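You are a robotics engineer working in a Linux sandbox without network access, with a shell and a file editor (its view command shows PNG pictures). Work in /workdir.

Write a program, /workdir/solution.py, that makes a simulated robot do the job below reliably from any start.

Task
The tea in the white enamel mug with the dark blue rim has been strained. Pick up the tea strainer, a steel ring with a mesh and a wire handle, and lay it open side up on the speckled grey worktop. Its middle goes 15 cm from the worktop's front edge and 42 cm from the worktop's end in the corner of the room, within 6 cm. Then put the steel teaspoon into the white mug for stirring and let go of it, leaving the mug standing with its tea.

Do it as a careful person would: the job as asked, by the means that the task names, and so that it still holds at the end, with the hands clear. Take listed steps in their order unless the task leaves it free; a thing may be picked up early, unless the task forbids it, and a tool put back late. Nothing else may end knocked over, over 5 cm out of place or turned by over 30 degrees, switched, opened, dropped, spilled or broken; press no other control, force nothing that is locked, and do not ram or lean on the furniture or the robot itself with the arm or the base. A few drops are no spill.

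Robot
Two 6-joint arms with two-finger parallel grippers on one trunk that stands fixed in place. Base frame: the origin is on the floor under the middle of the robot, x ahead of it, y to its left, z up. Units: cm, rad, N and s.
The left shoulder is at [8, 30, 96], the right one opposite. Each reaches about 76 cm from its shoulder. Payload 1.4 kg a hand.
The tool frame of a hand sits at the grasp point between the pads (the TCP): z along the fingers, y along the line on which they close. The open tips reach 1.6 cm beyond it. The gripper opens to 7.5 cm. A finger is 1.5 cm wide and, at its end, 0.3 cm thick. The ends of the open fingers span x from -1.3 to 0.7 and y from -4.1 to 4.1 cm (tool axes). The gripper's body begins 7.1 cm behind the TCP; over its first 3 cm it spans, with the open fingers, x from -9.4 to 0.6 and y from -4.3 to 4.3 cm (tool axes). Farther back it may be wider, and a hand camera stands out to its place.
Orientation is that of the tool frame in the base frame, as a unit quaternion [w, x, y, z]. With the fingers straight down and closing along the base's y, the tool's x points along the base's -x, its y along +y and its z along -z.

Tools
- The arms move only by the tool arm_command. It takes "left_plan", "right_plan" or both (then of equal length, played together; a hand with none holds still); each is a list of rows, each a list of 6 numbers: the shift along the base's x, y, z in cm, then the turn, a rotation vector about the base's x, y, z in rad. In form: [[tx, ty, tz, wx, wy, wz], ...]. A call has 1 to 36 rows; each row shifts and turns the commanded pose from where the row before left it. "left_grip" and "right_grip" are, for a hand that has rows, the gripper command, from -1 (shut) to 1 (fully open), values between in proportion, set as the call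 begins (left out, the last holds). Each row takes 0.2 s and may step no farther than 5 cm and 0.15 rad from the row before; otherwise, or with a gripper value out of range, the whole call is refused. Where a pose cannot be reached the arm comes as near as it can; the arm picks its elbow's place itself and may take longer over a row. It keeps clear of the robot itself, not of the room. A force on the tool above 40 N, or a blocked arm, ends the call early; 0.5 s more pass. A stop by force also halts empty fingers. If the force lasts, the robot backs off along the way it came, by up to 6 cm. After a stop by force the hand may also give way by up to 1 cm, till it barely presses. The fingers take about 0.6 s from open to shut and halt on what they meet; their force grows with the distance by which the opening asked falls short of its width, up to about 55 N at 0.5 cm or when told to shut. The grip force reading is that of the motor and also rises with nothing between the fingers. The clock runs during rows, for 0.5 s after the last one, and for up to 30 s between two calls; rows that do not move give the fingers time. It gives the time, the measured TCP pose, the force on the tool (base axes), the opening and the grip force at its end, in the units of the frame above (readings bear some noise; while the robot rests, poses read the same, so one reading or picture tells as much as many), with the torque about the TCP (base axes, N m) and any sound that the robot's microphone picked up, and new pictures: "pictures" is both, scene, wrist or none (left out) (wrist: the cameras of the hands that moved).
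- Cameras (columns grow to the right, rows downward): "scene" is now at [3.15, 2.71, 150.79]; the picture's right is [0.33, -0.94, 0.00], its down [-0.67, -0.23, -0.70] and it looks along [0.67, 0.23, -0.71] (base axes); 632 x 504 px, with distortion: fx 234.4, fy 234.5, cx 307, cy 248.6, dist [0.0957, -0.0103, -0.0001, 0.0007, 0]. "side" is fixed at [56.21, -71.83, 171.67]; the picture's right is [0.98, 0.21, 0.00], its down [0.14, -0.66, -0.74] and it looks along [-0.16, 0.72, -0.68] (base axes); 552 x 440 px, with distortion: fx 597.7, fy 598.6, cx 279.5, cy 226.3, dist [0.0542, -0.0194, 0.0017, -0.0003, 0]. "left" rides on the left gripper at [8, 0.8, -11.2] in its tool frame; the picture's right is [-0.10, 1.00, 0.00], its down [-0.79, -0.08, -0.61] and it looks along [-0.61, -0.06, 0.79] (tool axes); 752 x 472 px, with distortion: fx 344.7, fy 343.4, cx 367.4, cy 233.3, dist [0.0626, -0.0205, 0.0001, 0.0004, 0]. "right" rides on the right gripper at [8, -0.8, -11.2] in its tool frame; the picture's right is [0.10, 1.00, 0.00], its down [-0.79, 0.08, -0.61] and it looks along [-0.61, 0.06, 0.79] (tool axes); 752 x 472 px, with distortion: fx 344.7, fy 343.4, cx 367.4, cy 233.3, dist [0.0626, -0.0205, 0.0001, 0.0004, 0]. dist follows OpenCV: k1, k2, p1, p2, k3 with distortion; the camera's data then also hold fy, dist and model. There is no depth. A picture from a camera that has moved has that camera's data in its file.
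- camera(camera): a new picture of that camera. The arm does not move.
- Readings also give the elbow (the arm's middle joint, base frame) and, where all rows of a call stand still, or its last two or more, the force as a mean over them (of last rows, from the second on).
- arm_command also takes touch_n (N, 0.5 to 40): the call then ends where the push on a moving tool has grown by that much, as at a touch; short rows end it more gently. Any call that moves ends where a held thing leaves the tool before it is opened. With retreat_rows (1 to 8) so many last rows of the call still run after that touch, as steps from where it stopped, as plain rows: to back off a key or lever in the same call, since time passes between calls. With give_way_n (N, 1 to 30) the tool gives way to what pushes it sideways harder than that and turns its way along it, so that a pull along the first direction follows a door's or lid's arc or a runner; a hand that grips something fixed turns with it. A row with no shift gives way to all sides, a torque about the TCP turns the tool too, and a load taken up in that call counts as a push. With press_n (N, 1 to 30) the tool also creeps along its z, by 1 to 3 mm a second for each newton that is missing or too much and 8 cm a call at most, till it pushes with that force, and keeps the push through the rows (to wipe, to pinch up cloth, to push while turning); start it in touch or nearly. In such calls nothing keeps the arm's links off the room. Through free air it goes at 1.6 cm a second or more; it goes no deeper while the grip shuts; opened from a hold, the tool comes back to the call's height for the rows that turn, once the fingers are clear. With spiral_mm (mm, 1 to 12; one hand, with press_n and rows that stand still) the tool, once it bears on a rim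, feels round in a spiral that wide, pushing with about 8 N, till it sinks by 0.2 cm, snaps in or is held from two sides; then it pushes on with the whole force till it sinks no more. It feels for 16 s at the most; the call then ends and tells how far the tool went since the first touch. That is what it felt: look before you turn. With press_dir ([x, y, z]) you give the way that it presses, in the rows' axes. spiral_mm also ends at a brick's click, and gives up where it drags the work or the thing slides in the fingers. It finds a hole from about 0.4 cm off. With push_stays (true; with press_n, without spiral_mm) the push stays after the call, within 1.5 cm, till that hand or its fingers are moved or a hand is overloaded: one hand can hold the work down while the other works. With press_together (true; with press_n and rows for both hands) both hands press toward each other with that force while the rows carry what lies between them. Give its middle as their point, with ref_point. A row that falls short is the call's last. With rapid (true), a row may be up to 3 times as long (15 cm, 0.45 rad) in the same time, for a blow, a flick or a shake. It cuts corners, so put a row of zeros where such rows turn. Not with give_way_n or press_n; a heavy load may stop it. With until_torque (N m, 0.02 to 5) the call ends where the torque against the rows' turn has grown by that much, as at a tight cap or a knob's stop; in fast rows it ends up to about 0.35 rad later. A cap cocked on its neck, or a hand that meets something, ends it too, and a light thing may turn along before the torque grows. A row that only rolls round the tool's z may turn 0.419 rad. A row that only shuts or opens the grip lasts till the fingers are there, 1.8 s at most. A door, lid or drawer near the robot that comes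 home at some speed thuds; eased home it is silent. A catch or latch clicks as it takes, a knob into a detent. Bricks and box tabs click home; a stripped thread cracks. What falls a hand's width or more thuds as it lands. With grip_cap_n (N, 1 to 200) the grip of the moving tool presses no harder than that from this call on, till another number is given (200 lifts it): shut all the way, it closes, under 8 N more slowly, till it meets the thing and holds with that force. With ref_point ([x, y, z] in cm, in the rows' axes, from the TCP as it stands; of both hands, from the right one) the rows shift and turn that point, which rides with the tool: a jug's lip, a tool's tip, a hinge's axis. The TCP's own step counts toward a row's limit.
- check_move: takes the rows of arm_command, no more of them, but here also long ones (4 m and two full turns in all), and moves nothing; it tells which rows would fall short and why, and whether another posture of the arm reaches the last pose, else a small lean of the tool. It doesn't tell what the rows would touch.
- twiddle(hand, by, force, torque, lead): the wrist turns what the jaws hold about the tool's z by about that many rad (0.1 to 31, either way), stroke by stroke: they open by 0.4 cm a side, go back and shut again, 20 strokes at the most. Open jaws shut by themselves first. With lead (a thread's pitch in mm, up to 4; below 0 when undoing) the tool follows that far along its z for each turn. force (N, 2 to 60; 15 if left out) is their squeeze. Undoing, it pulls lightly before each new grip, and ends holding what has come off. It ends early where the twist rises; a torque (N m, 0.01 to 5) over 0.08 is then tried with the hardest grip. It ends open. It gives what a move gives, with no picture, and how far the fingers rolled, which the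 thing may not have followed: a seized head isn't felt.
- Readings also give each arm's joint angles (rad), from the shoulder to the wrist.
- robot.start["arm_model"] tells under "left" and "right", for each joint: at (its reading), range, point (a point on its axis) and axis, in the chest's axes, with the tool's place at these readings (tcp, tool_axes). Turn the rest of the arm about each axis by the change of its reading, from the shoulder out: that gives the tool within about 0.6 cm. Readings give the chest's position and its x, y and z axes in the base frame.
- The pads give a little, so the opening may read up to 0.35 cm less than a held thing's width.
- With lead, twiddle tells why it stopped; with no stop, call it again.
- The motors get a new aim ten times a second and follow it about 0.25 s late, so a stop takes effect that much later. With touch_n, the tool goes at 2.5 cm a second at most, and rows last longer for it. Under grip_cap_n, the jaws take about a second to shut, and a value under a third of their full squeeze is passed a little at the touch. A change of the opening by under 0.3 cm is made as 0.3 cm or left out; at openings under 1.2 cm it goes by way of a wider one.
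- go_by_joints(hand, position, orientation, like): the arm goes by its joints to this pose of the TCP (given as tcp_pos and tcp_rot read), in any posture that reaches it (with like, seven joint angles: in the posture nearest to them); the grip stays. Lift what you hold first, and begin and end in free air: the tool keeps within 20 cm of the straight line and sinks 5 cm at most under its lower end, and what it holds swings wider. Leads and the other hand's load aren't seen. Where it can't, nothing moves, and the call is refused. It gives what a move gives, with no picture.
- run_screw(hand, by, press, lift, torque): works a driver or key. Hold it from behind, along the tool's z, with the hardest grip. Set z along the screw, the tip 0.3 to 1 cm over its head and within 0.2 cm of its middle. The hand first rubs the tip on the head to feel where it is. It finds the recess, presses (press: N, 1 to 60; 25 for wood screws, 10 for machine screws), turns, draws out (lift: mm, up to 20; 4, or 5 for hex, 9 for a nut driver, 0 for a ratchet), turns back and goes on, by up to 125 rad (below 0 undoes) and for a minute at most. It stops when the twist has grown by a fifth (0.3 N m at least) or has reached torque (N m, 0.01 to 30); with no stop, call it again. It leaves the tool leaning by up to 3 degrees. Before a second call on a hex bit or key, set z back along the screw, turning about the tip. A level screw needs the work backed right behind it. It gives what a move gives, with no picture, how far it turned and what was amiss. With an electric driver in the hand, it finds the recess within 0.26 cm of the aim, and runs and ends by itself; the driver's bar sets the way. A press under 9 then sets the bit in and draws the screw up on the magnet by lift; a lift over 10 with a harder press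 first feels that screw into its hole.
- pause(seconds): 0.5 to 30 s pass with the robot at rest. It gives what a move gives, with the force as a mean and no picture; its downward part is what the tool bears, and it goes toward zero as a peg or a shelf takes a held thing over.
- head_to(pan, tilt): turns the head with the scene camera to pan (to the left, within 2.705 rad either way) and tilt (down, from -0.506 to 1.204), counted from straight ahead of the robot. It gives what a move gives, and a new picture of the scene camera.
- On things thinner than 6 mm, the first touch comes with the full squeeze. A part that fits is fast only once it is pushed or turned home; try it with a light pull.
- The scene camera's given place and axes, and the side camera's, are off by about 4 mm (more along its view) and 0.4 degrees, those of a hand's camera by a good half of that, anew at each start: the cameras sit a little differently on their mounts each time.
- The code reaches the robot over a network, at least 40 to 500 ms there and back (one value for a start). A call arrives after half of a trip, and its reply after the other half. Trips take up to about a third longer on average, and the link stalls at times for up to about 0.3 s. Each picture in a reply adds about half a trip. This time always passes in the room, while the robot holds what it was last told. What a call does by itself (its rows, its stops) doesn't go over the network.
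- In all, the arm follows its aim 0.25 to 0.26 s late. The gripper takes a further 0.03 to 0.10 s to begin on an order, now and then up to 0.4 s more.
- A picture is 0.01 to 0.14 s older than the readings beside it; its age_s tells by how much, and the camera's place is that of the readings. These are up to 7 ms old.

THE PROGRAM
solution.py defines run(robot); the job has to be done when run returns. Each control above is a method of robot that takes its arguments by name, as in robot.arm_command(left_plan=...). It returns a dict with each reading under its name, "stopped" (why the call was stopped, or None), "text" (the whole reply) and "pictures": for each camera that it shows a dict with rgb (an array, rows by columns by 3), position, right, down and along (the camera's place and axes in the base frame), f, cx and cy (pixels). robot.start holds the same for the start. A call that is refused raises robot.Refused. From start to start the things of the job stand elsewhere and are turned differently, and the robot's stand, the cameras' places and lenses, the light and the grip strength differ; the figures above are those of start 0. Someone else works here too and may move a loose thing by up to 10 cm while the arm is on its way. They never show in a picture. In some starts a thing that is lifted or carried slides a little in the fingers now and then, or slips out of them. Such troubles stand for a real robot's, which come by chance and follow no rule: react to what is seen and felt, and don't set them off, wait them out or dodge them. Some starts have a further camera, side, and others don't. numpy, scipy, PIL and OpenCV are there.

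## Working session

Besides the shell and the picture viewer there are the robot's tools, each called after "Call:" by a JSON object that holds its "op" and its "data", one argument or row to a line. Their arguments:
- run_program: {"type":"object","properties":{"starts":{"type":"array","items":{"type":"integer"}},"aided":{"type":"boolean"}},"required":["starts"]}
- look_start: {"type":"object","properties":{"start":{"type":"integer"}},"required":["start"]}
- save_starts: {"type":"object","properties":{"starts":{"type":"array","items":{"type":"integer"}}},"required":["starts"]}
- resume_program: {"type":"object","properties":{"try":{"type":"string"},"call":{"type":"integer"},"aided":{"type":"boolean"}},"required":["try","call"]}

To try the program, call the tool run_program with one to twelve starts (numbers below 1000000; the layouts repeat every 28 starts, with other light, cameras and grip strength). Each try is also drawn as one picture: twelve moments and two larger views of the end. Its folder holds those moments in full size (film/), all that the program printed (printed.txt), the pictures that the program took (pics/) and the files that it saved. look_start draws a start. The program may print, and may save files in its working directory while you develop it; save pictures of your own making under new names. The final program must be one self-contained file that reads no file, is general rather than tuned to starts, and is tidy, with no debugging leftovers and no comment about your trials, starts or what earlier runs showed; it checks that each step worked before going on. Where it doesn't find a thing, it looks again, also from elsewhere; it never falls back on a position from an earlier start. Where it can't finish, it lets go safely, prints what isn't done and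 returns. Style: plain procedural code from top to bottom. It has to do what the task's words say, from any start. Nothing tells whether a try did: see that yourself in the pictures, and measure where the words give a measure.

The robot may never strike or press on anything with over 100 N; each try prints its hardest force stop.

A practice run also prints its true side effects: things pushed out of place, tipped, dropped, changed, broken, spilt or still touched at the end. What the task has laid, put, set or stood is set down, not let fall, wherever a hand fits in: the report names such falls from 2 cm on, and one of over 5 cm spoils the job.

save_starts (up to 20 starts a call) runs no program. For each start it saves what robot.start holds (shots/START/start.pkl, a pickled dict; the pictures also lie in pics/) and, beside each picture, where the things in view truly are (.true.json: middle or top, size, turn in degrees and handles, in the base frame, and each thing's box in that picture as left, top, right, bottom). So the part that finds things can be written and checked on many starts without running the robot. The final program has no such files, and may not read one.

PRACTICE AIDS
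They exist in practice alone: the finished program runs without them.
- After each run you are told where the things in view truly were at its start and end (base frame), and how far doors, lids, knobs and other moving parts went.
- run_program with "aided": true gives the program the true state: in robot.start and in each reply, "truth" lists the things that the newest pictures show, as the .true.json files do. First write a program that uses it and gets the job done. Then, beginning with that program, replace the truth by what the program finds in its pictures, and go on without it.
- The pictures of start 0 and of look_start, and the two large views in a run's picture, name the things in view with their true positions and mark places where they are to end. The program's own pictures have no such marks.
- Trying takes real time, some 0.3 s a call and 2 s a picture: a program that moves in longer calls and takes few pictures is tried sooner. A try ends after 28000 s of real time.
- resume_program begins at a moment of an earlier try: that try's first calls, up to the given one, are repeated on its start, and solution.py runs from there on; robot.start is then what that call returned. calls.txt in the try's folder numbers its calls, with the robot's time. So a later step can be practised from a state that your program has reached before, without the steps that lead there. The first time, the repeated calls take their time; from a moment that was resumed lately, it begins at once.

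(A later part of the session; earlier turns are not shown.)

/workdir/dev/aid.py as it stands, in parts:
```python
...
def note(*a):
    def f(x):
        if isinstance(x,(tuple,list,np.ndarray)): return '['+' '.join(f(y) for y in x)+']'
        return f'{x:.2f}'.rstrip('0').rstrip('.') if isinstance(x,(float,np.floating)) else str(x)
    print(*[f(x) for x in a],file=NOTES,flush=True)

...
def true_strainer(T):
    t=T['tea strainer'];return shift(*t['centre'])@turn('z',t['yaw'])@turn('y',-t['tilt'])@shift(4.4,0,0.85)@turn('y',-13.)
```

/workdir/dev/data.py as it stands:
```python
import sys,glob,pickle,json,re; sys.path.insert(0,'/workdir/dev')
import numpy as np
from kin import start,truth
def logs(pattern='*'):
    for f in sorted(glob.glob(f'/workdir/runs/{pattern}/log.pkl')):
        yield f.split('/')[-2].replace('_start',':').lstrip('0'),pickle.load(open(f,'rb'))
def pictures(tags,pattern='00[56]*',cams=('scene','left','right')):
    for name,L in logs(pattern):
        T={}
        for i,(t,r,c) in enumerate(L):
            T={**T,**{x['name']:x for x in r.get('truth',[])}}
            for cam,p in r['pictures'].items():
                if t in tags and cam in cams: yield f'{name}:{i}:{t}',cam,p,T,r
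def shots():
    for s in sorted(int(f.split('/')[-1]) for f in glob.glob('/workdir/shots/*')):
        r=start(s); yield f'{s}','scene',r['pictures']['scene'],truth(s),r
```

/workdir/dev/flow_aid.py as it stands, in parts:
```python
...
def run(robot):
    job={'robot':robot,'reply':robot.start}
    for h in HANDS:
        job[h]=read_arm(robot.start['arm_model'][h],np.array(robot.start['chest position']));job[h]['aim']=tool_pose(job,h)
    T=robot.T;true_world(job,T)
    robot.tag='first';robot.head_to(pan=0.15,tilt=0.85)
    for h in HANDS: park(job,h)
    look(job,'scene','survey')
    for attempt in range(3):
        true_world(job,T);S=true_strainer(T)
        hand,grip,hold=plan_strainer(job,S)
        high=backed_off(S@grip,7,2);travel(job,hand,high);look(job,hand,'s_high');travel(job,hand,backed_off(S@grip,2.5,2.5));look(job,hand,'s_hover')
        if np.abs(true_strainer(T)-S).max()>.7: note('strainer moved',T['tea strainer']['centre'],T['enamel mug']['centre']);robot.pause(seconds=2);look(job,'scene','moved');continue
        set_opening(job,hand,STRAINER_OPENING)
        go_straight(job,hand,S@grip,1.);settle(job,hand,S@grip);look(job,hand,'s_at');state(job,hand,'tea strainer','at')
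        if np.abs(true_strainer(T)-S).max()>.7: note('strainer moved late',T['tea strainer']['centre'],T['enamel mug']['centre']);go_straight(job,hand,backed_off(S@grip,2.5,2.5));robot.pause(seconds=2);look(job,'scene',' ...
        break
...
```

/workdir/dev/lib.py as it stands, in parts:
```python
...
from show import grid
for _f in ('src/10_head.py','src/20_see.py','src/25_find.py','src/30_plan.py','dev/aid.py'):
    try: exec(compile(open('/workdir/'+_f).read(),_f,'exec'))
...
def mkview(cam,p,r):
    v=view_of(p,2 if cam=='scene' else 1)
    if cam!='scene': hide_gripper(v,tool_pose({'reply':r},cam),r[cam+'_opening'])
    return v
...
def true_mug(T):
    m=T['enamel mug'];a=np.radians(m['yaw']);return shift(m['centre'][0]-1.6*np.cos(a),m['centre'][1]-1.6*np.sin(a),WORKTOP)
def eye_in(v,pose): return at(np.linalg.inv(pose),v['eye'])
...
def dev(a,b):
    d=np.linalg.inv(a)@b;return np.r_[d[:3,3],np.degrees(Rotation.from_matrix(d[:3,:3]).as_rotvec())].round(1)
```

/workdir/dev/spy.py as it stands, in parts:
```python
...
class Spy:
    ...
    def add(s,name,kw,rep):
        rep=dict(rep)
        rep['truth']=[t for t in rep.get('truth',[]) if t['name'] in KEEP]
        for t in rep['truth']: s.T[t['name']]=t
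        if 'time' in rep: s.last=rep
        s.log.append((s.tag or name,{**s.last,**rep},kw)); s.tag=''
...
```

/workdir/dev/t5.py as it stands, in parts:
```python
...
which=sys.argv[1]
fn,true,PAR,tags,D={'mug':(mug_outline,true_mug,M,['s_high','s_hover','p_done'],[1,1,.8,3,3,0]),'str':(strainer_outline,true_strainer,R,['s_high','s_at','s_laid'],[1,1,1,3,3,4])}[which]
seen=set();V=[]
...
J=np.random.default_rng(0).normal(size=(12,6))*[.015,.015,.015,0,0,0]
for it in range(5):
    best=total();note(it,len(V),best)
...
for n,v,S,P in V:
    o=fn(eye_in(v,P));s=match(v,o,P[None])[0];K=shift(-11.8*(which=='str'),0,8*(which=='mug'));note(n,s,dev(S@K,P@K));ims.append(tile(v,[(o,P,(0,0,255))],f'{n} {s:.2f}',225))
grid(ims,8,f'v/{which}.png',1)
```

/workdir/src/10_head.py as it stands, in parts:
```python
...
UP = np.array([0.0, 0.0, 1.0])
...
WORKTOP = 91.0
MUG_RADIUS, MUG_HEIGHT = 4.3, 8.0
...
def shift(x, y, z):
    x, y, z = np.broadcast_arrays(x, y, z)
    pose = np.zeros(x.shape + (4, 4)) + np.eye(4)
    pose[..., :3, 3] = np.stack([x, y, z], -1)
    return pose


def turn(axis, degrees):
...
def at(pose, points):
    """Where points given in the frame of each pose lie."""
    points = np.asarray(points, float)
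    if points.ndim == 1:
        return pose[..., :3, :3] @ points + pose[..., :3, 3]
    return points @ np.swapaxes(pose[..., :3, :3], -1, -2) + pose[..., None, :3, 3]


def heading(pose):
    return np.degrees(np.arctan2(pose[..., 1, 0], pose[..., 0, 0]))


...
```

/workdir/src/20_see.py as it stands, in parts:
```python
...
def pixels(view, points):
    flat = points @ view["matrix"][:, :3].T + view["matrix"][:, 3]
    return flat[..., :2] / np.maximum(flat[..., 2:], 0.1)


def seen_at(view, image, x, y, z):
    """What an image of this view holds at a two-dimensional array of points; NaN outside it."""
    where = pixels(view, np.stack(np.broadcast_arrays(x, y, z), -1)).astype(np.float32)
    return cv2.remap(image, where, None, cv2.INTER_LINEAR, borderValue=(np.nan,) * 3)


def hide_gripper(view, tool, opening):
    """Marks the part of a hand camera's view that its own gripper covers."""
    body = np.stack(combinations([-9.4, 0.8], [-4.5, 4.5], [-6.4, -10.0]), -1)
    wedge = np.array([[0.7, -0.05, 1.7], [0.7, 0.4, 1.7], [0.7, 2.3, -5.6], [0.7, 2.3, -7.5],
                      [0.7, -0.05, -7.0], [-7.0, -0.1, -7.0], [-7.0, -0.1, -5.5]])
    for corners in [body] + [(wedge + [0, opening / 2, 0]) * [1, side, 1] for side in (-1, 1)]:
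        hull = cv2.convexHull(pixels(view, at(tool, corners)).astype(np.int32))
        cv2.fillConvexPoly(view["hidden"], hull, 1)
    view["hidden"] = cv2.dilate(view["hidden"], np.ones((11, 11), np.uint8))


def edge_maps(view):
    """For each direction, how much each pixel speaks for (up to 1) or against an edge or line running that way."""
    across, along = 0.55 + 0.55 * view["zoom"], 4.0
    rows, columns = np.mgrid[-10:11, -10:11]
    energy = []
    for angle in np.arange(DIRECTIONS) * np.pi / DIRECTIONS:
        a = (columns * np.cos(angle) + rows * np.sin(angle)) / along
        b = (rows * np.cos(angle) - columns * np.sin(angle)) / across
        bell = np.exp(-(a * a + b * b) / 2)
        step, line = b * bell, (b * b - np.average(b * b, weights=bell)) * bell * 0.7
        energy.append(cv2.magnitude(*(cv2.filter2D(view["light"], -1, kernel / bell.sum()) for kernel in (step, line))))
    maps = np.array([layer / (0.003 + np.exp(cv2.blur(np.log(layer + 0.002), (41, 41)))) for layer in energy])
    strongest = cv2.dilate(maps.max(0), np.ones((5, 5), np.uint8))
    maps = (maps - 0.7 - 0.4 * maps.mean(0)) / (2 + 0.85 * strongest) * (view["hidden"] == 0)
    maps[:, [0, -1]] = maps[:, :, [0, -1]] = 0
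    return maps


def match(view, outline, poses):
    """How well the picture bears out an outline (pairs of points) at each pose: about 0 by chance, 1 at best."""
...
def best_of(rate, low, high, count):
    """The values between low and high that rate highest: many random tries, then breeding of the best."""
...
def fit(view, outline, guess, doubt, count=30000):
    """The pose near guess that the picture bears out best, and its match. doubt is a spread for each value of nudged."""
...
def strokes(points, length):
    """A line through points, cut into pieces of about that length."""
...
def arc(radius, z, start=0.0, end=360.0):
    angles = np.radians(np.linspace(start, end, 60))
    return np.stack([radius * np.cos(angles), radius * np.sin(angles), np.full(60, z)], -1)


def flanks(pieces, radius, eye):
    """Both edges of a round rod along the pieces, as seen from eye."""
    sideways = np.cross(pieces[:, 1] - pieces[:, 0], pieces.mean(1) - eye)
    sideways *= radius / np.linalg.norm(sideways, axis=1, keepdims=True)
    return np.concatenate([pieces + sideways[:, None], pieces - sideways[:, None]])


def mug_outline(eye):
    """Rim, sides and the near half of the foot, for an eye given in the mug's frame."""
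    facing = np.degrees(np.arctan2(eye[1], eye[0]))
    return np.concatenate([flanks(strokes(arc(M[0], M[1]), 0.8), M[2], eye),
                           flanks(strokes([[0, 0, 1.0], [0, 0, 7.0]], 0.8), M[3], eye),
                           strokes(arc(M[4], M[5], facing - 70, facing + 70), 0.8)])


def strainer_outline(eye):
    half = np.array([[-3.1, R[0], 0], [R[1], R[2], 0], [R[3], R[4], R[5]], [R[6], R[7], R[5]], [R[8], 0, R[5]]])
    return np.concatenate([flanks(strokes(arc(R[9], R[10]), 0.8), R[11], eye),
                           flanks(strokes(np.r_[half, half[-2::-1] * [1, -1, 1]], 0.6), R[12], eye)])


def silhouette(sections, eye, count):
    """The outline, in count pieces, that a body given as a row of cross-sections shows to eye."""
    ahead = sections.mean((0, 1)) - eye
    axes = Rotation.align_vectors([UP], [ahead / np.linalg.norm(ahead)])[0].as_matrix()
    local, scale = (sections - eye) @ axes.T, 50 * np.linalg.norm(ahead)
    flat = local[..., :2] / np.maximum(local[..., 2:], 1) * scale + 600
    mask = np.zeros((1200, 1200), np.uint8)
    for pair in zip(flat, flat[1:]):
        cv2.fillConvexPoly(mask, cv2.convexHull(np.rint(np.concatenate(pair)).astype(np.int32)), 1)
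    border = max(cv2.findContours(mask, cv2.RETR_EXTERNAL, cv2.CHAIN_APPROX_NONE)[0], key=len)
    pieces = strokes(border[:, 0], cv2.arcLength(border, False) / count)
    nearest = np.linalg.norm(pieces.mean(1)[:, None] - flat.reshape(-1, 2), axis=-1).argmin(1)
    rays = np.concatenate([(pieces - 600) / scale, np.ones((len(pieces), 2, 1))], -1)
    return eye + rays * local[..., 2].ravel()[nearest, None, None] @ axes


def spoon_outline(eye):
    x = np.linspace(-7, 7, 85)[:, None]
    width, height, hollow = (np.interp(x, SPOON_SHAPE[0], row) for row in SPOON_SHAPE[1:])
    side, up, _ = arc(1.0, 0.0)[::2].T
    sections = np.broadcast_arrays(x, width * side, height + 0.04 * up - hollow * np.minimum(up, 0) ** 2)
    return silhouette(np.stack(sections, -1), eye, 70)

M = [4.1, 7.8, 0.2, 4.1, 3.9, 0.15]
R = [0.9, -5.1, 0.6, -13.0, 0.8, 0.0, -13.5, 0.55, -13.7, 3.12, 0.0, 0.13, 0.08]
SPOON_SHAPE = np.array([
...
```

View /workdir/v/a.png

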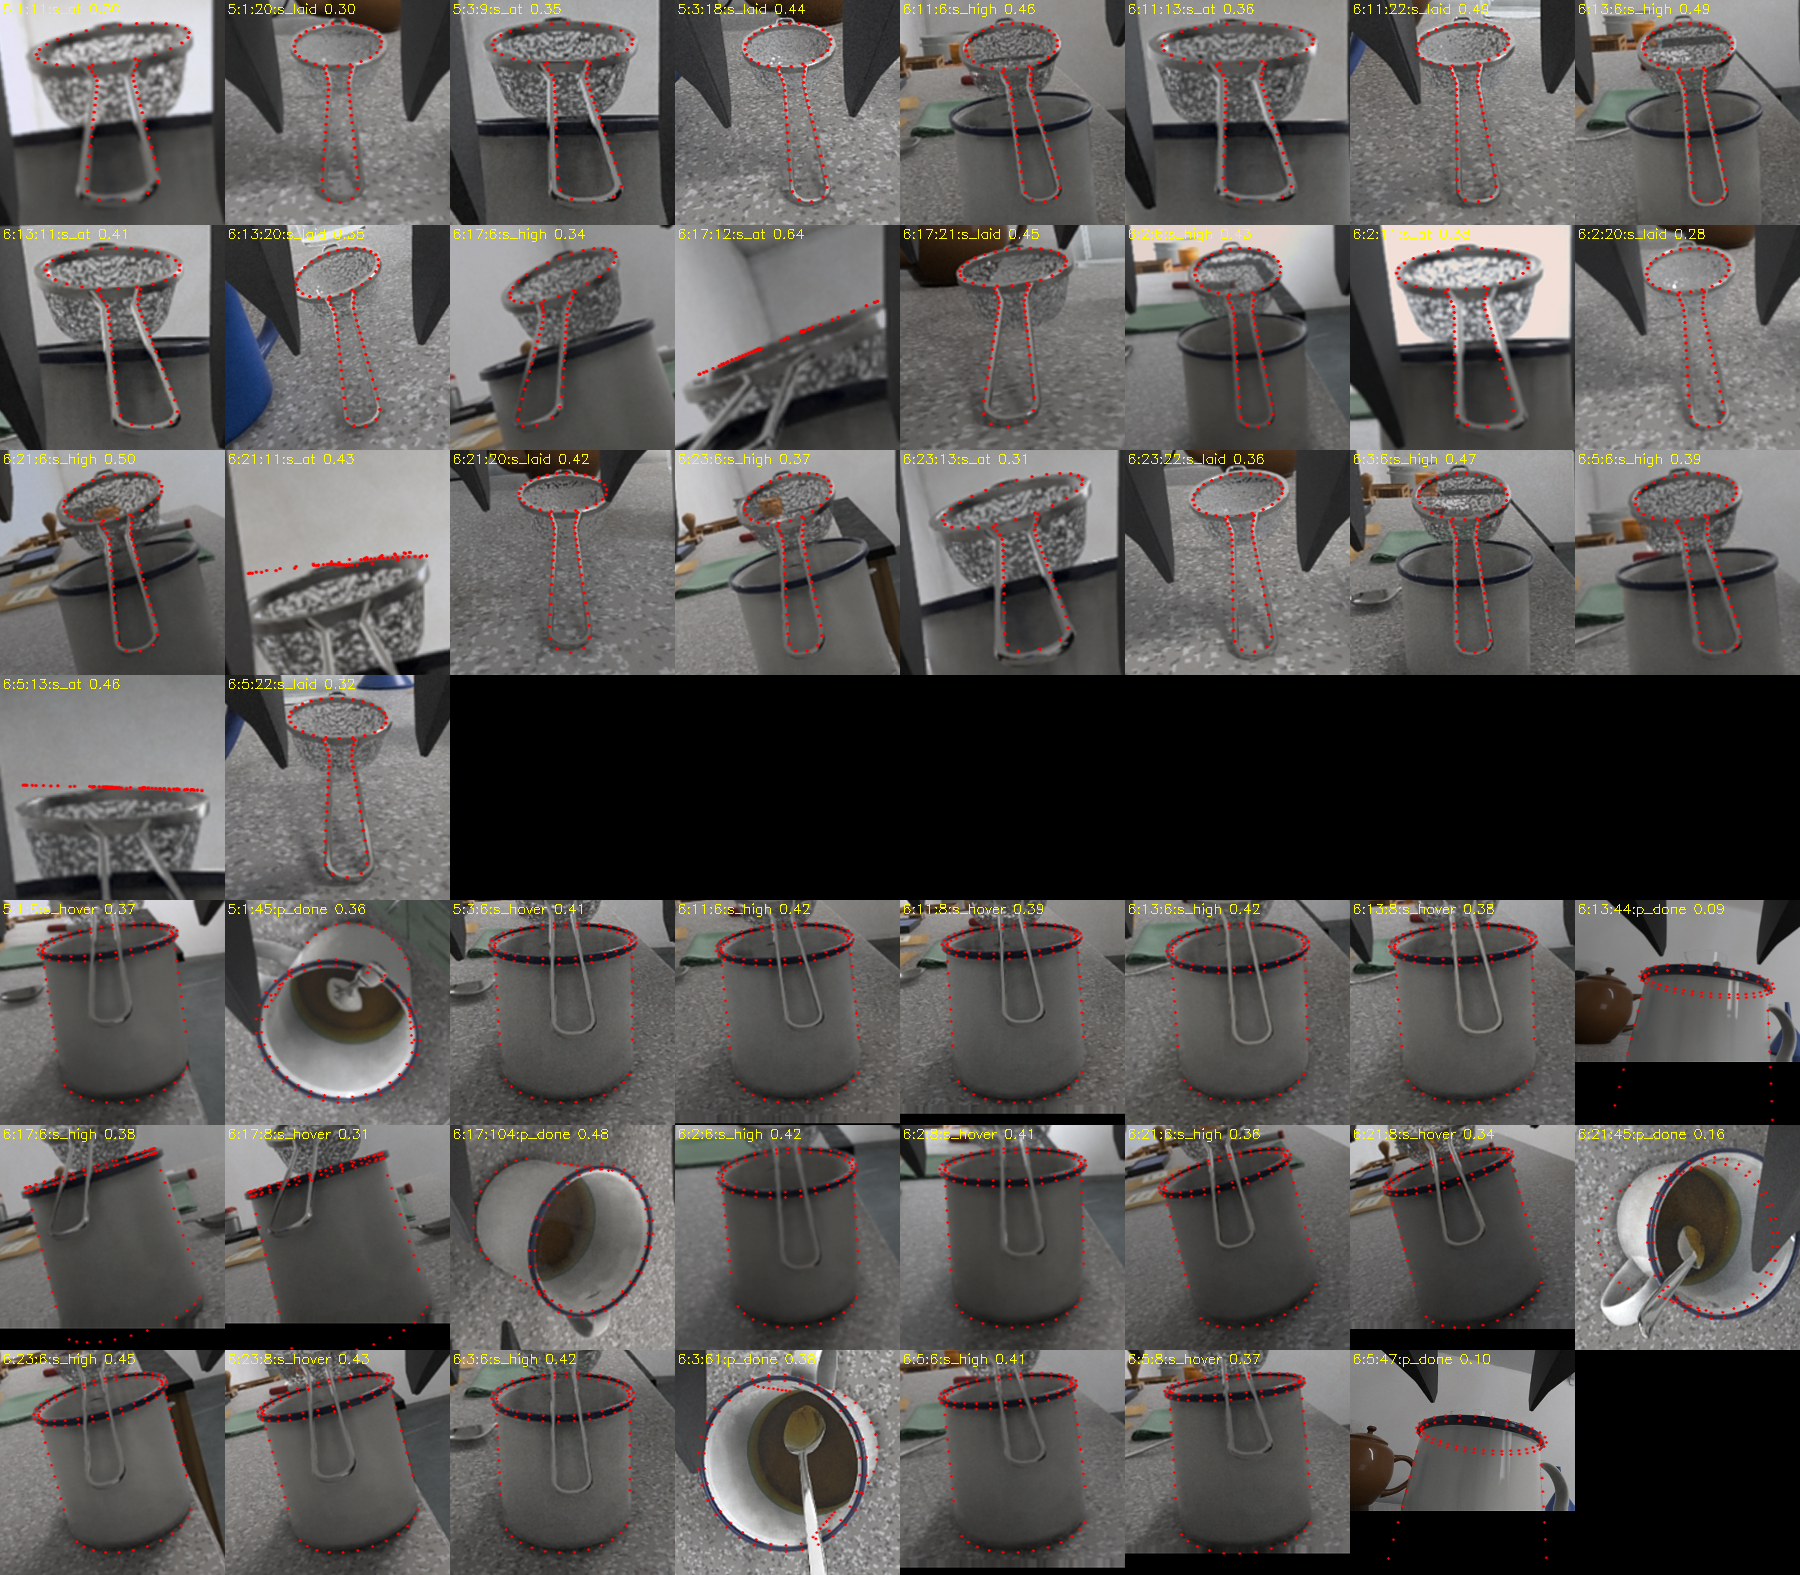

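```bash
cd /workdir; python3 - <<'E'
s=open('src/20_see.py').read()
i=s.index('def flanks');j=s.index('def silhouette');k=s.index('def spoon_outline')
s=s[:i]+'''def flanks(pieces, radius, eye):
    """Both edges of a rod along the pieces, as seen from eye. radius may differ along x, y and z."""
    sideways = np.cross(pieces[:, 1] - pieces[:, 0], pieces.mean(1) - eye)
    sideways *= radius / np.linalg.norm(sideways, axis=1, keepdims=True)
    return np.concatenate([pieces + sideways[:, None], pieces - sideways[:, None]])


'''+s[j:k]+'''def mug_outline(eye):
    """Rim, sides and foot, as far as they show to an eye given in the mug's frame."""
    facing = np.degrees(np.arctan2(eye[1], eye[0]))
    half = np.degrees(np.arccos(min(1.0, 4.04 / np.hypot(*eye[:2]))))
    rim = arc(4.13, 7.78) if eye[2] > MUG_HEIGHT else arc(4.13, 7.78, facing - half, facing + half)
    parts = [flanks(strokes(rim, 0.9), [0.12, 0.12, 0.2], eye)]
    if half > 45:
        parts += [strokes([end + UP, end + 7 * UP], 0.8) for end in arc(4.04, 0.0, facing - half, facing + half)[[0, -1]]]
        parts.append(strokes(arc(3.94, 0.17, facing - half + 10, facing + half - 10), 0.8))
    return np.concatenate(parts)


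def strainer_outline(eye):
    wire = np.array([[-3.2, 0.93, 0], [-5.1, 0.6, 0], [-13.0, 0.83, 0], [-13.5, 0.57, 0], [-13.6, 0, 0]])
    bowl = np.array([arc(radius, z) for radius, z in BOWL])
    return np.concatenate([flanks(strokes(np.r_[wire, wire[-2::-1] * [1, -1, 1]], 0.8), R[0], eye),
                           strokes(arc(R[1], R[2]), 0.8), silhouette(bowl, eye, 30)])


'''+s[k:]
s=s.replace('''M = [4.1, 7.8, 0.2, 4.1, 3.9, 0.15]
R = [0.9, -5.1, 0.6, -13.0, 0.8, 0.0, -13.5, 0.55, -13.7, 3.12, 0.0, 0.13, 0.08]''','''R = [0.06, 3.05, 0.15]
BOWL = np.array([(3.25, 0.15), (3.25, -0.25), (2.95, -0.35), (2.7, -1.3), (2.15, -2.2), (1.2, -2.85), (0.1, -3.05)])''')
s=s.replace("[-6.4, -10.0]","[-6.0, -10.0]")
s=s.replace('''    maps[:, [0, -1]] =''','''    maps = np.array([(1 - SK[0]) * layer + SK[1] * cv2.GaussianBlur(layer, (0, 0), SK[2]) for layer in maps])
    maps[:, [0, -1]] =''')+"SK=[0,0,3]\n"
open('src/20_see.py','w').write(s)
s=open('dev/t5.py').read()
s=s.replace("true_mug,M,","true_mug,[],").replace("true_strainer,R,","true_strainer,BOWL.ravel()[4:],").replace("range(5)","range(3)").replace("note(n,s,dev(S@K,P@K))","note(n,s,dev(S@K,P@K)[:3])")
open('dev/t5.py','w').write(s)
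E
python3 dev/t5.py str | paste - - -
```

```text
0 26 0.31	1 26 0.31	2 26 0.31
[2.95 -0.35 2.55 -1.3 2.3 -2.2 1.5 -2.85 0.1 -3.05]	5:1:11:s_at 0.24 [-0.3 0.1 0.1]	5:1:20:s_laid 0.23 [-0.7 0.4 1.2]
5:3:9:s_at 0.29 [-0.9 0 1]	5:3:18:s_laid 0.32 [0 -0.4 1.1]	6:11:6:s_high 0.39 [0.7 -0.3 -1.1]
6:11:13:s_at 0.3 [0.8 -0.3 -0.5]	6:11:22:s_laid 0.37 [0.4 0 -0.1]	6:13:6:s_high 0.42 [0.6 -0.1 0.4]
6:13:11:s_at 0.31 [0.7 -0.4 0.2]	6:13:20:s_laid 0.28 [0.2 -0.2 0.6]	6:17:6:s_high 0.3 [-0.4 0.6 -0.4]
6:17:12:s_at 0.42 [2.6 0.3 0.6]	6:17:21:s_laid 0.36 [0.5 0.9 -1.4]	6:2:6:s_high 0.35 [-0.5 -0.1 0.5]
6:2:11:s_at 0.3 [-0.6 -0 0.4]	6:2:20:s_laid 0.19 [0.3 -0.3 -0.4]	6:21:6:s_high 0.41 [0.1 -0.1 -0.1]
6:21:11:s_at 0.32 [-0.3 0.2 -0.2]	6:21:20:s_laid 0.33 [-0.4 0.4 -0.6]	6:23:6:s_high 0.31 [-1 -0.1 1.4]
6:23:13:s_at 0.25 [-0.4 -0.4 0.6]	6:23:22:s_laid 0.27 [-0.2 -0.3 0.8]	6:3:6:s_high 0.41 [0 0.2 0.6]
6:5:6:s_high 0.33 [-0.4 -0.1 -0]	6:5:13:s_at 0.3 [2.3 -0.2 -0.6]	6:5:22:s_laid 0.25 [0.1 0.5 -0.1]
```

View /workdir/v/str.png

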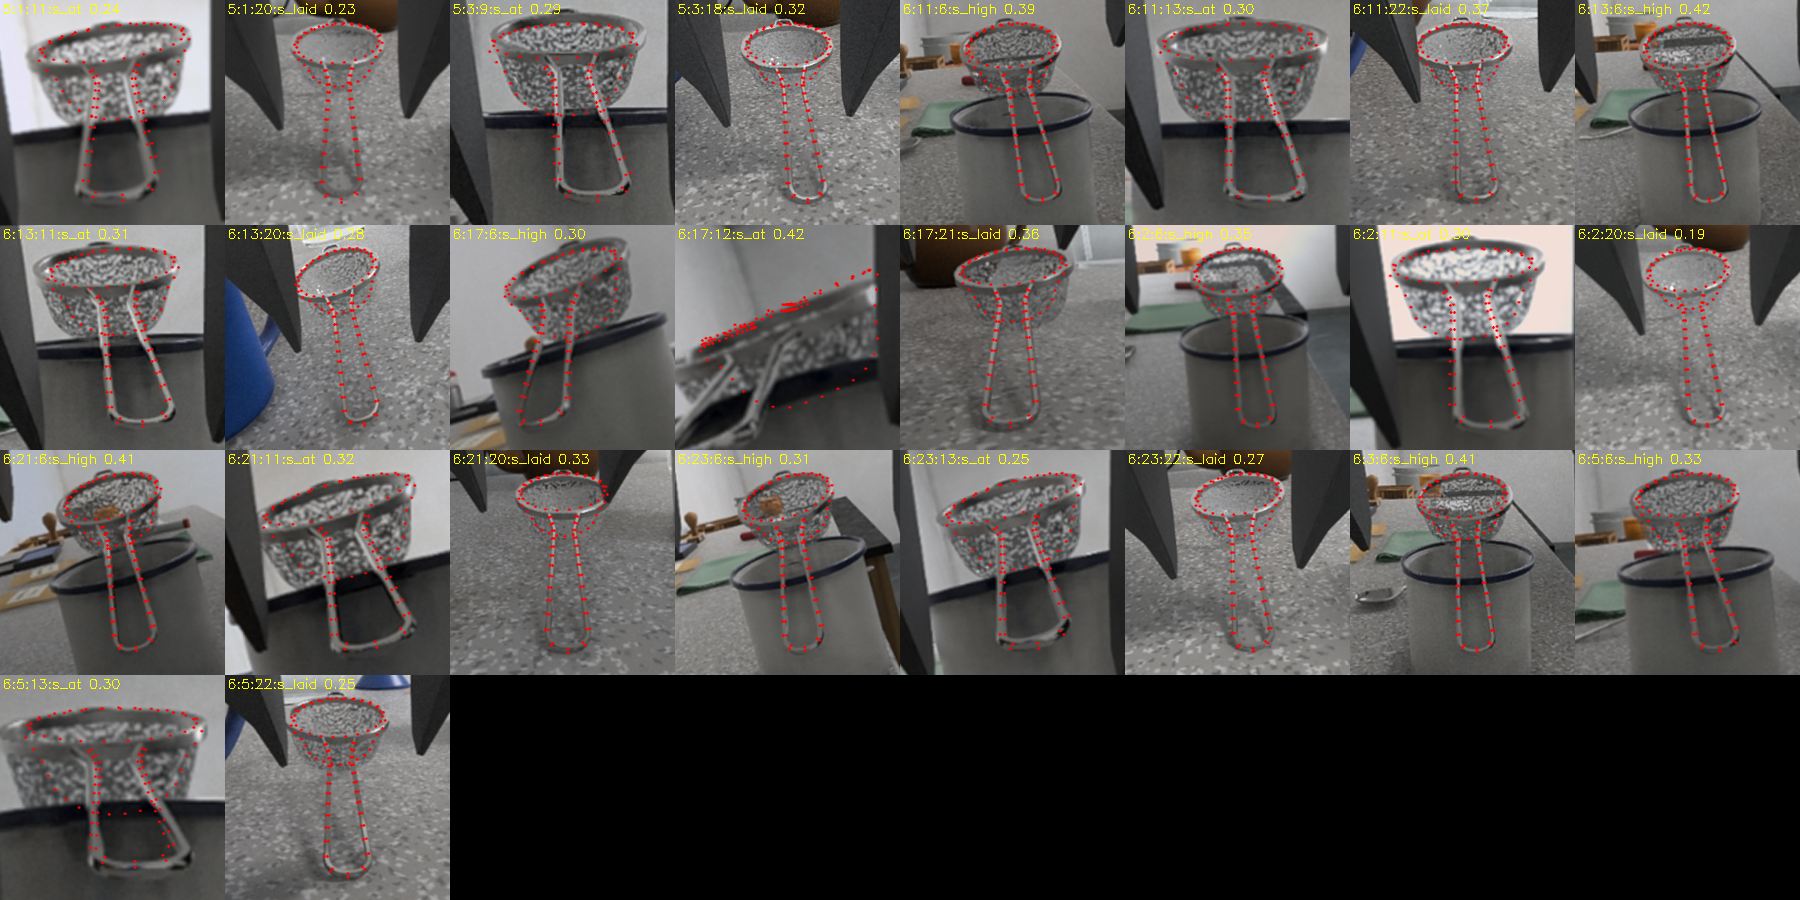

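```bash
cd /workdir; cat > dev/t6.py <<'E'
from lib import *
V=[];seen=set()
for n,cam,p,T,r in pictures(['s_high','s_hover','s_at']):
    key=(n.split(':')[1],n.split(':')[3],cam)
    if key in seen or n=='6:17:12:s_at': continue
    seen.add(key);v=mkview(cam,p,r);Mg=true_mug(T);P,s=fit(v,mug_outline(eye_in(v,Mg)),Mg,[1,1,.8,3,3,0],60000)
    if s>.28: v['edges']=v['edges'].astype(np.float16);V.append([n,v,P@np.linalg.inv(Mg)@true_strainer(T)])
def outl(eye,ro,ri,rb,w,L):
    wire = np.array([[-3.2, 0.93, 0], [-5.1, w-.23, 0], [-L+.6, w, 0], [-L+.1, w-.26, 0], [-L, 0, 0]])
    bowl = np.array([arc(radius, z) for radius, z in [(ro,.15),(ro,-.25),(rb,-.35),(rb*.93,-1.3),(rb*.78,-2.2),(rb*.5,-2.85),(.1,-3.05)]])
    return np.concatenate([flanks(strokes(np.r_[wire, wire[-2::-1] * [1, -1, 1]], 0.8), .06, eye),strokes(arc(ri, .15), 0.8), silhouette(bowl, eye, 30)])
print(len(V))
for q in [(3.25,3.05,2.95,.83,13.6),(3.45,3.15,3.15,.83,13.6),(3.6,3.25,3.3,.83,13.6),(3.45,3.15,3.15,.78,13.6),(3.35,3.0,3.05,.78,13.6),(3.25,2.9,3.0,.75,13.6),(3.35,3.0,3.05,.78,13.3),(3.35,3.0,3.05,.78,13.9)]:
    o=[]
    for n,v,S in V:
        P,s=fit(v,outl(eye_in(v,S),*q),S,[.3,.5,.3,2,2,2],8000);K=shift(-11.8,0,0);o.append(np.r_[s*10,dev(S@K,P@K)])
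    note(q,np.mean(o,0),np.std(o,0)[1:4])
E
python3 dev/t6.py
```

```text
20
[3.25 3.05 2.95 0.83 13.6] [3.46 -0.07 0.04 0.06 0.05 -0.66 -0.51] [0.24 0.17 0.17]
[3.45 3.15 3.15 0.83 13.6] [3.49 -0.07 0.03 0.04 -1.03 -0.78 -0.44] [0.3 0.15 0.21]
[3.6 3.25 3.3 0.83 13.6] [3.52 0.04 0.02 -0.02 -0.94 -0.69 -0.26] [0.26 0.15 0.15]
[3.45 3.15 3.15 0.78 13.6] [3.45 -0.12 0 0.06 -0.92 -0.74 -0.3] [0.33 0.15 0.19]
[3.35 3 3.05 0.78 13.6] [3.35 -0.21 0.04 0.18 -0.53 -0.28 -0.43] [0.29 0.15 0.2]
[3.25 2.9 3 0.75 13.6] [3.22 -0.25 0.05 0.3 -0.13 0.48 -0.26] [0.27 0.15 0.22]
[3.35 3 3.05 0.78 13.3] [3.36 -0.22 0.05 0.05 -0.3 -0.98 -0.64] [0.27 0.15 0.2]
[3.35 3 3.05 0.78 13.9] [3.25 -0.02 0.04 0.24 -0.68 0.57 -0.21] [0.3 0.14 0.18]
```

```bash
cd /workdir; python3 - <<'E'
s=open('src/20_see.py').read()
s=s.replace('''R = [0.06, 3.05, 0.15]
BOWL = np.array([(3.25, 0.15), (3.25, -0.25), (2.95, -0.35), (2.7, -1.3), (2.15, -2.2), (1.2, -2.85), (0.1, -3.05)])''','''BOWL = [(3.5, 0.15), (3.5, -0.25), (3.2, -0.35), (3.0, -1.3), (2.5, -2.2), (1.6, -2.85), (0.1, -3.05)]''')
s=s.replace("R[0], eye","0.06, eye").replace("arc(R[1], R[2])","arc(3.2, 0.15)")
open('src/20_see.py','w').write(s)
E
cat > src/25_find.py <<'E'


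# ---------------------------------------------------------------- finding the things from the head

SLAB, FREE_DEPTH = 4.4, 36.0


def find_worktop(view):
    """The worktop's front edge, where it overhangs the green doors, and its end, a dark line along the left wall."""
    x = np.arange(20, 75, 0.1)
    green = np.median(seen_at(view, view["tint"][..., 1], x, np.arange(-15, 15, 0.3)[:, None], WORKTOP - SLAB), 0)
    drop = sum(-width * ndimage.gaussian_filter1d(green, width, order=1) for width in (4, 30))
    front = x[np.argmax(drop)]
    y = np.arange(40, 95, 0.1)
    light = seen_at(view, view["light"], front + np.arange(8, 50, 0.3)[:, None], y, WORKTOP)
    darker = np.median(-ndimage.gaussian_filter(light, (6, 2.5), order=(0, 1)), 0)
    brighter = np.median(light[:, 60:] - light[:, 5:-55], 0)
    line = np.maximum(darker[:-60], 0) * brighter
    return front, y[np.argmax(line)], drop.max(), line.max(), np.sort(line*(np.abs(y[:-60]-y[np.argmax(line)])>2))[-1]


def coloured(view):
    """Where a view shows sizeable patches of strong colour."""
    strength = np.linalg.norm(cv2.GaussianBlur(view["tint"], (0, 0), 1.5), axis=-1)
    return cv2.morphologyEx((strength > 0.2).astype(np.uint8), cv2.MORPH_OPEN, np.ones((7, 7), np.uint8))


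def hide(view, points):
    cv2.fillConvexPoly(view["hidden"], cv2.convexHull(pixels(view, points.reshape(-1, 3)).astype(np.int32)), 1)
    if "edges" in view:
        view["edges"][:, view["hidden"] > 0] = 0


def work_area(job):
    """Lowest and highest x, y and heading that a thing in the front part of the worktop can have."""
    return [job["front"], -40.0, -200.0], [job["front"] + FREE_DEPTH, job["end"] - 4, 200.0]


def find_mug(job, view, size):
    """Pose (handle along x) and match of a mug that is size times as wide, deep and tall as the enamel one."""
    eye, stretch = view["eye"], np.diag([*size, 1])

    def facing(values):
        x, y, _ = values.T
        return shift(x, y, WORKTOP) @ turn("z", np.degrees(np.arctan2(eye[1] - y, eye[0] - x))) @ stretch

    body = mug_outline(np.array([50.0, 0, eye[2] - WORKTOP]))
    values = best_of(lambda v: match(view, body, facing(v)), *work_area(job), 40000)
    poses = shift(*values[:2], WORKTOP) @ turn("z", np.arange(-180, 180, 4.0))
    handle = strokes(at(shift(4.9, 0, 4.5) @ turn("x", 90.0), arc(2.4, 0.0, -100, 100)), 0.5)
    return poses[np.argmax(match(view, handle, poses @ stretch))], match(view, body, facing(values[None]))[0]


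def on_mug(mug, values):
    yaw, along, across, slope = values.T
    return (shift(*mug[:3, 3]) @ turn("z", yaw) @ shift(-4.2, across, MUG_HEIGHT + 0.1) @ turn("y", -slope)
            @ shift(along, 0, 0))


def on_worktop(values, height=0.0, slope=0.0, roll=0.0):
    x, y, yaw = values.T
    return shift(x, y, WORKTOP + height) @ turn("z", yaw) @ turn("y", -slope) @ turn("x", roll)


def search(view, outline, place, low, high, count):
    pose = place(best_of(lambda v: match(view, outline, place(v)), low, high, count))
    return pose, match(view, outline, pose[None])[0]
E
cat > dev/t7.py <<'E'
from lib import *
import itertools
if len(sys.argv)>1: SK[:]=eval(sys.argv[1])
ims=[];rows=[]
for n,cam,p,T,r in itertools.chain(pictures(['survey']),shots()):
    t=time.time();v=mkview(cam,p,r);top=T['store unit worktop']['top']
    fr,en,a,b,c=find_worktop(v);job=dict(front=fr,end=top[1]+70)
    vb=dict(v,light=np.clip(v['tint'][...,2]-v['tint'][...,0],.2,1.0));B,sb=find_mug(job,vb,[.95,.95,1.19]);del vb
    v['hidden']=v['hidden']|cv2.dilate(coloured(v),np.ones((7,7),np.uint8))
    Mg,sm=find_mug(job,v,[1,1,1]);S,ss=search(v,strainer_outline(80*UP),lambda q:on_mug(Mg,q),[-200,4,-1.5,0],[200,10,1.5,26],40000)
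    bt=np.array(T['mug']['centre'][:2])+[0,1.9]
    note(n,'edge',round(fr-top[0]+30,1),round(en-top[1]-70,1),a,round(b*1e3,1),round(c*1e3,1),'blue',sb,(B[:2,3]-bt).round(1),heading(B),'mug',sm,(Mg-true_mug(T))[:2,3].round(1),heading(Mg),'str',ss,dev(shift(*(Mg-true_mug(T))[:3,3])@true_strainer(T),S)[[0,1,4,5]])
print(time.time()-t)
E
python3 dev/t7.py
```

```text
5:1:4:survey edge 0.2 0.6 0.04 9.5 4.1 blue 0.25 [1.3 0.5] -84 mug 0.35 [0.8 0.1] -76 str 0.16 [0.4 -0.4 -3 -3.1]
5:3:4:survey edge -0.7 -1.2 0.04 1.7 0.1 blue 0.24 [0.2 -0.5] -84 mug 0.37 [-0.1 -0.4] -84 str 0.2 [-0.3 0.7 3.2 4.3]
6:11:4:survey edge -0.8 0.3 0.04 23.6 0.2 blue 0.26 [0.2 -0] -84 mug 0.31 [-0.3 -0] -80 str 0.21 [-0.1 0.5 -1 1.3]
6:13:4:survey edge -0.3 0.7 0.04 0.8 0.5 blue 0.24 [0.8 0.4] -84 mug 0.32 [0.3 0.4] -80 str 0.18 [-0.1 0.2 -2.1 -0.1]
6:17:4:survey edge -0.1 -0.2 0.04 21.8 0.2 blue 0.29 [0.8 0] -84 mug 0.32 [0.4 -0.1] -76 str 0.17 [-0.2 0.8 1.5 3.7]
6:2:4:survey edge -1.2 26.2 0.04 nan nan blue 0.22 [-0.3 -0] -84 mug 0.32 [-0.5 -0.3] -80 str 0.15 [-3.7 -4.5 -0.9 -100.1]
6:21:4:survey edge -0.4 0.2 0.04 22.6 0.1 blue 0.27 [0.6 0.3] -84 mug 0.29 [0.3 0.1] -76 str 0.14 [-4.3 -3.6 5.8 -94.3]
6:23:4:survey edge 0 1.4 0.04 19.7 0.1 blue 0.27 [0.7 1.2] -84 mug 0.37 [0.4 1.1] -76 str 0.19 [0.1 0.1 -0.7 -0.2]
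6:3:4:survey edge -0.7 -1.2 0.04 1.4 0.1 blue 0.24 [0.1 -0.6] -84 mug 0.36 [-0.2 -0.4] -80 str 0.19 [-0.1 0.3 -0.9 -0.2]
6:5:4:survey edge -0.9 0.7 0.04 4.4 2.2 blue 0.28 [0.2 0.5] -84 mug 0.3 [-0 0.2] -80 str 0.17 [0.4 -0.3 -2.2 -6]
0 edge -1.3 0.5 0.04 3.7 0.7 blue 0.14 [-5 -4.9] 16 mug 0.3 [-0.8 0.6] -80 str 0.16 [-3.8 -4.9 -2 -92.7]
1 edge 0.1 -25.8 0.04 18.5 8 blue 0.06 [22.1 -62.3] -28 mug 0.32 [0.7 0.2] -76 str 0.19 [0.3 -0.1 -1.1 -2.5]
2 edge -1.2 -6.3 0.04 nan nan blue 0.06 [18.8 -63.4] -56 mug 0.32 [-0.5 0] -80 str 0.14 [-0.1 0.6 1.4 2.3]
3 edge -0.7 22.4 0.04 nan nan blue 0.07 [14.1 -59.4] 12 mug 0.35 [-0.2 -0.4] -84 str 0.23 [-0.1 0.3 -1.2 1.2]
4 edge -1.6 -0.5 0.04 9.7 0.2 blue 0.1 [12.7 -65.3] -60 mug 0.32 [-0.9 -0.1] -76 str 0.14 [-3.1 -5.1 -0.1 -83.2]
5 edge -1 17.6 0.04 nan nan blue 0.2 [-4.5 -5] 20 mug 0.34 [-0.2 0.2] -76 str 0.16 [-0.1 0.7 1.2 3.9]
6 edge -1.2 17.8 0.04 nan nan blue 0.04 [15.7 -62.1] -28 mug 0.37 [-0.7 0] -84 str 0.23 [-0.1 0.6 2.4 2.5]
7 edge -1.4 -25.7 0.04 19.8 6.1 blue 0.07 [12.3 -59.1] -20 mug 0.32 [-0.8 0.4] -76 str 0.15 [-0.4 0.5 1 2.8]
8 edge -0.6 -11.4 0.04 nan nan blue 0.05 [16.2 -62.8] -28 mug 0.36 [-0.2 -0.5] -80 str 0.24 [-0.1 0 -0.8 -0.4]
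9 edge -0.8 -26.3 0.04 7 6.6 blue 0.1 [19.3 -63.3] -24 mug 0.31 [-0.2 -0.2] -76 str 0.13 [-0.2 0.6 -2.6 -8.1]
10 edge -1.2 -26.5 0.04 27.2 8.8 blue 0.09 [12.2 -58.6] 24 mug 0.32 [-0.7 0.1] -76 str 0.15 [0.3 -0.6 -4 -6.2]
11 edge -0.8 15 0.04 nan nan blue 0.27 [0.3 0] -84 mug 0.33 [-0.2 -0.1] -76 str 0.2 [-0.2 0.5 -1.4 2.4]
12 edge 0 5.3 0.04 nan nan blue 0.25 [1.1 -0.2] -84 mug 0.33 [0.8 -0.4] -80 str 0.14 [-0 0.1 -0.5 0.9]
13 edge -0.2 11.1 0.04 nan nan blue 0.14 [-5 -4.3] 8 mug 0.32 [0.5 0.2] -80 str 0.2 [-0.1 0.3 -1 1.3]
14 edge -1 12.7 0.04 nan nan blue 0.13 [17.5 -63.8] -20 mug 0.32 [-0.5 -1.2] -76 str 0.15 [-5.1 -1.1 -5 -13.5]
15 edge -0.3 -26.3 0.04 7.6 6.5 blue 0.05 [18.2 -62.6] 20 mug 0.35 [0.4 -0.1] -84 str 0.19 [-0.1 0.2 -1.8 -0.4]
16 edge -1 -6.1 0.04 nan nan blue 0.08 [-0.1 0.2] -80 mug 0.36 [-0.3 -0] -76 str 0.2 [-0.1 0.5 -0.3 0.9]
17 edge -0.2 18.9 0.04 nan nan blue 0.29 [0.5 -0.1] -80 mug 0.33 [0.4 -0.1] -76 str 0.21 [-0.2 0.5 -0.4 2.7]
18 edge -0.6 -7.7 0.04 nan nan blue 0.22 [0.3 0.1] -84 mug 0.32 [0 0.2] -84 str 0.15 [0.3 -0.6 -4.2 -4.3]
19 edge -1 -24.3 0.04 19.2 9.6 blue 0.19 [-4.6 -5.1] 20 mug 0.33 [-0.3 0.2] -76 str 0.24 [-0.1 0.6 -0.5 0.8]
20 edge 0.1 -9 0.04 nan nan blue 0.08 [19.9 -63.8] -56 mug 0.32 [0.7 -0.4] -76 str 0.14 [0.1 -0.2 0.2 -7.9]
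21 edge -0.5 0.1 0.04 19.9 0.1 blue 0.23 [0.5 0.2] -84 mug 0.29 [0.3 0.1] -76 str 0.15 [0.4 -0.7 -3.8 -5.9]
22 edge -0.1 -0.6 0.04 nan nan blue 0.1 [18.4 -63.1] -24 mug 0.34 [0.4 -0.3] -84 str 0.19 [-0 -0.2 -1.3 -3.1]
23 edge -33.4 13 nan nan nan blue 0 [-42.5 -70.2] -180 mug 0.19 [-11.6 33.9] 92 str 0.19 [-4.4 -1.6 -3.8 -84.2]
24 edge 0.5 3.5 0.04 nan nan blue 0.12 [19.8 -63.3] -20 mug 0.31 [0.9 -0.3] -72 str 0.16 [-5.1 -1.2 -5 -12.5]
25 edge -0.7 -25.9 0.04 13.2 7 blue 0.15 [-4.8 -5.1] 20 mug 0.31 [-0.1 0.5] -76 str 0.14 [-0 0.1 0.9 -6.3]
26 edge 0.2 -1.8 0.04 nan nan blue 0.26 [1.3 0.9] -80 mug 0.32 [0.9 0.5] -80 str 0.23 [-0.1 0.5 0.9 2.7]
27 edge -0.8 -0.5 0.04 15.3 2.1 blue 0.07 [14.1 -67.1] 16 mug 0.31 [-0.2 -0.4] -76 str 0.18 [0.3 -0.3 -2.7 -10]
3.232182741165161
```

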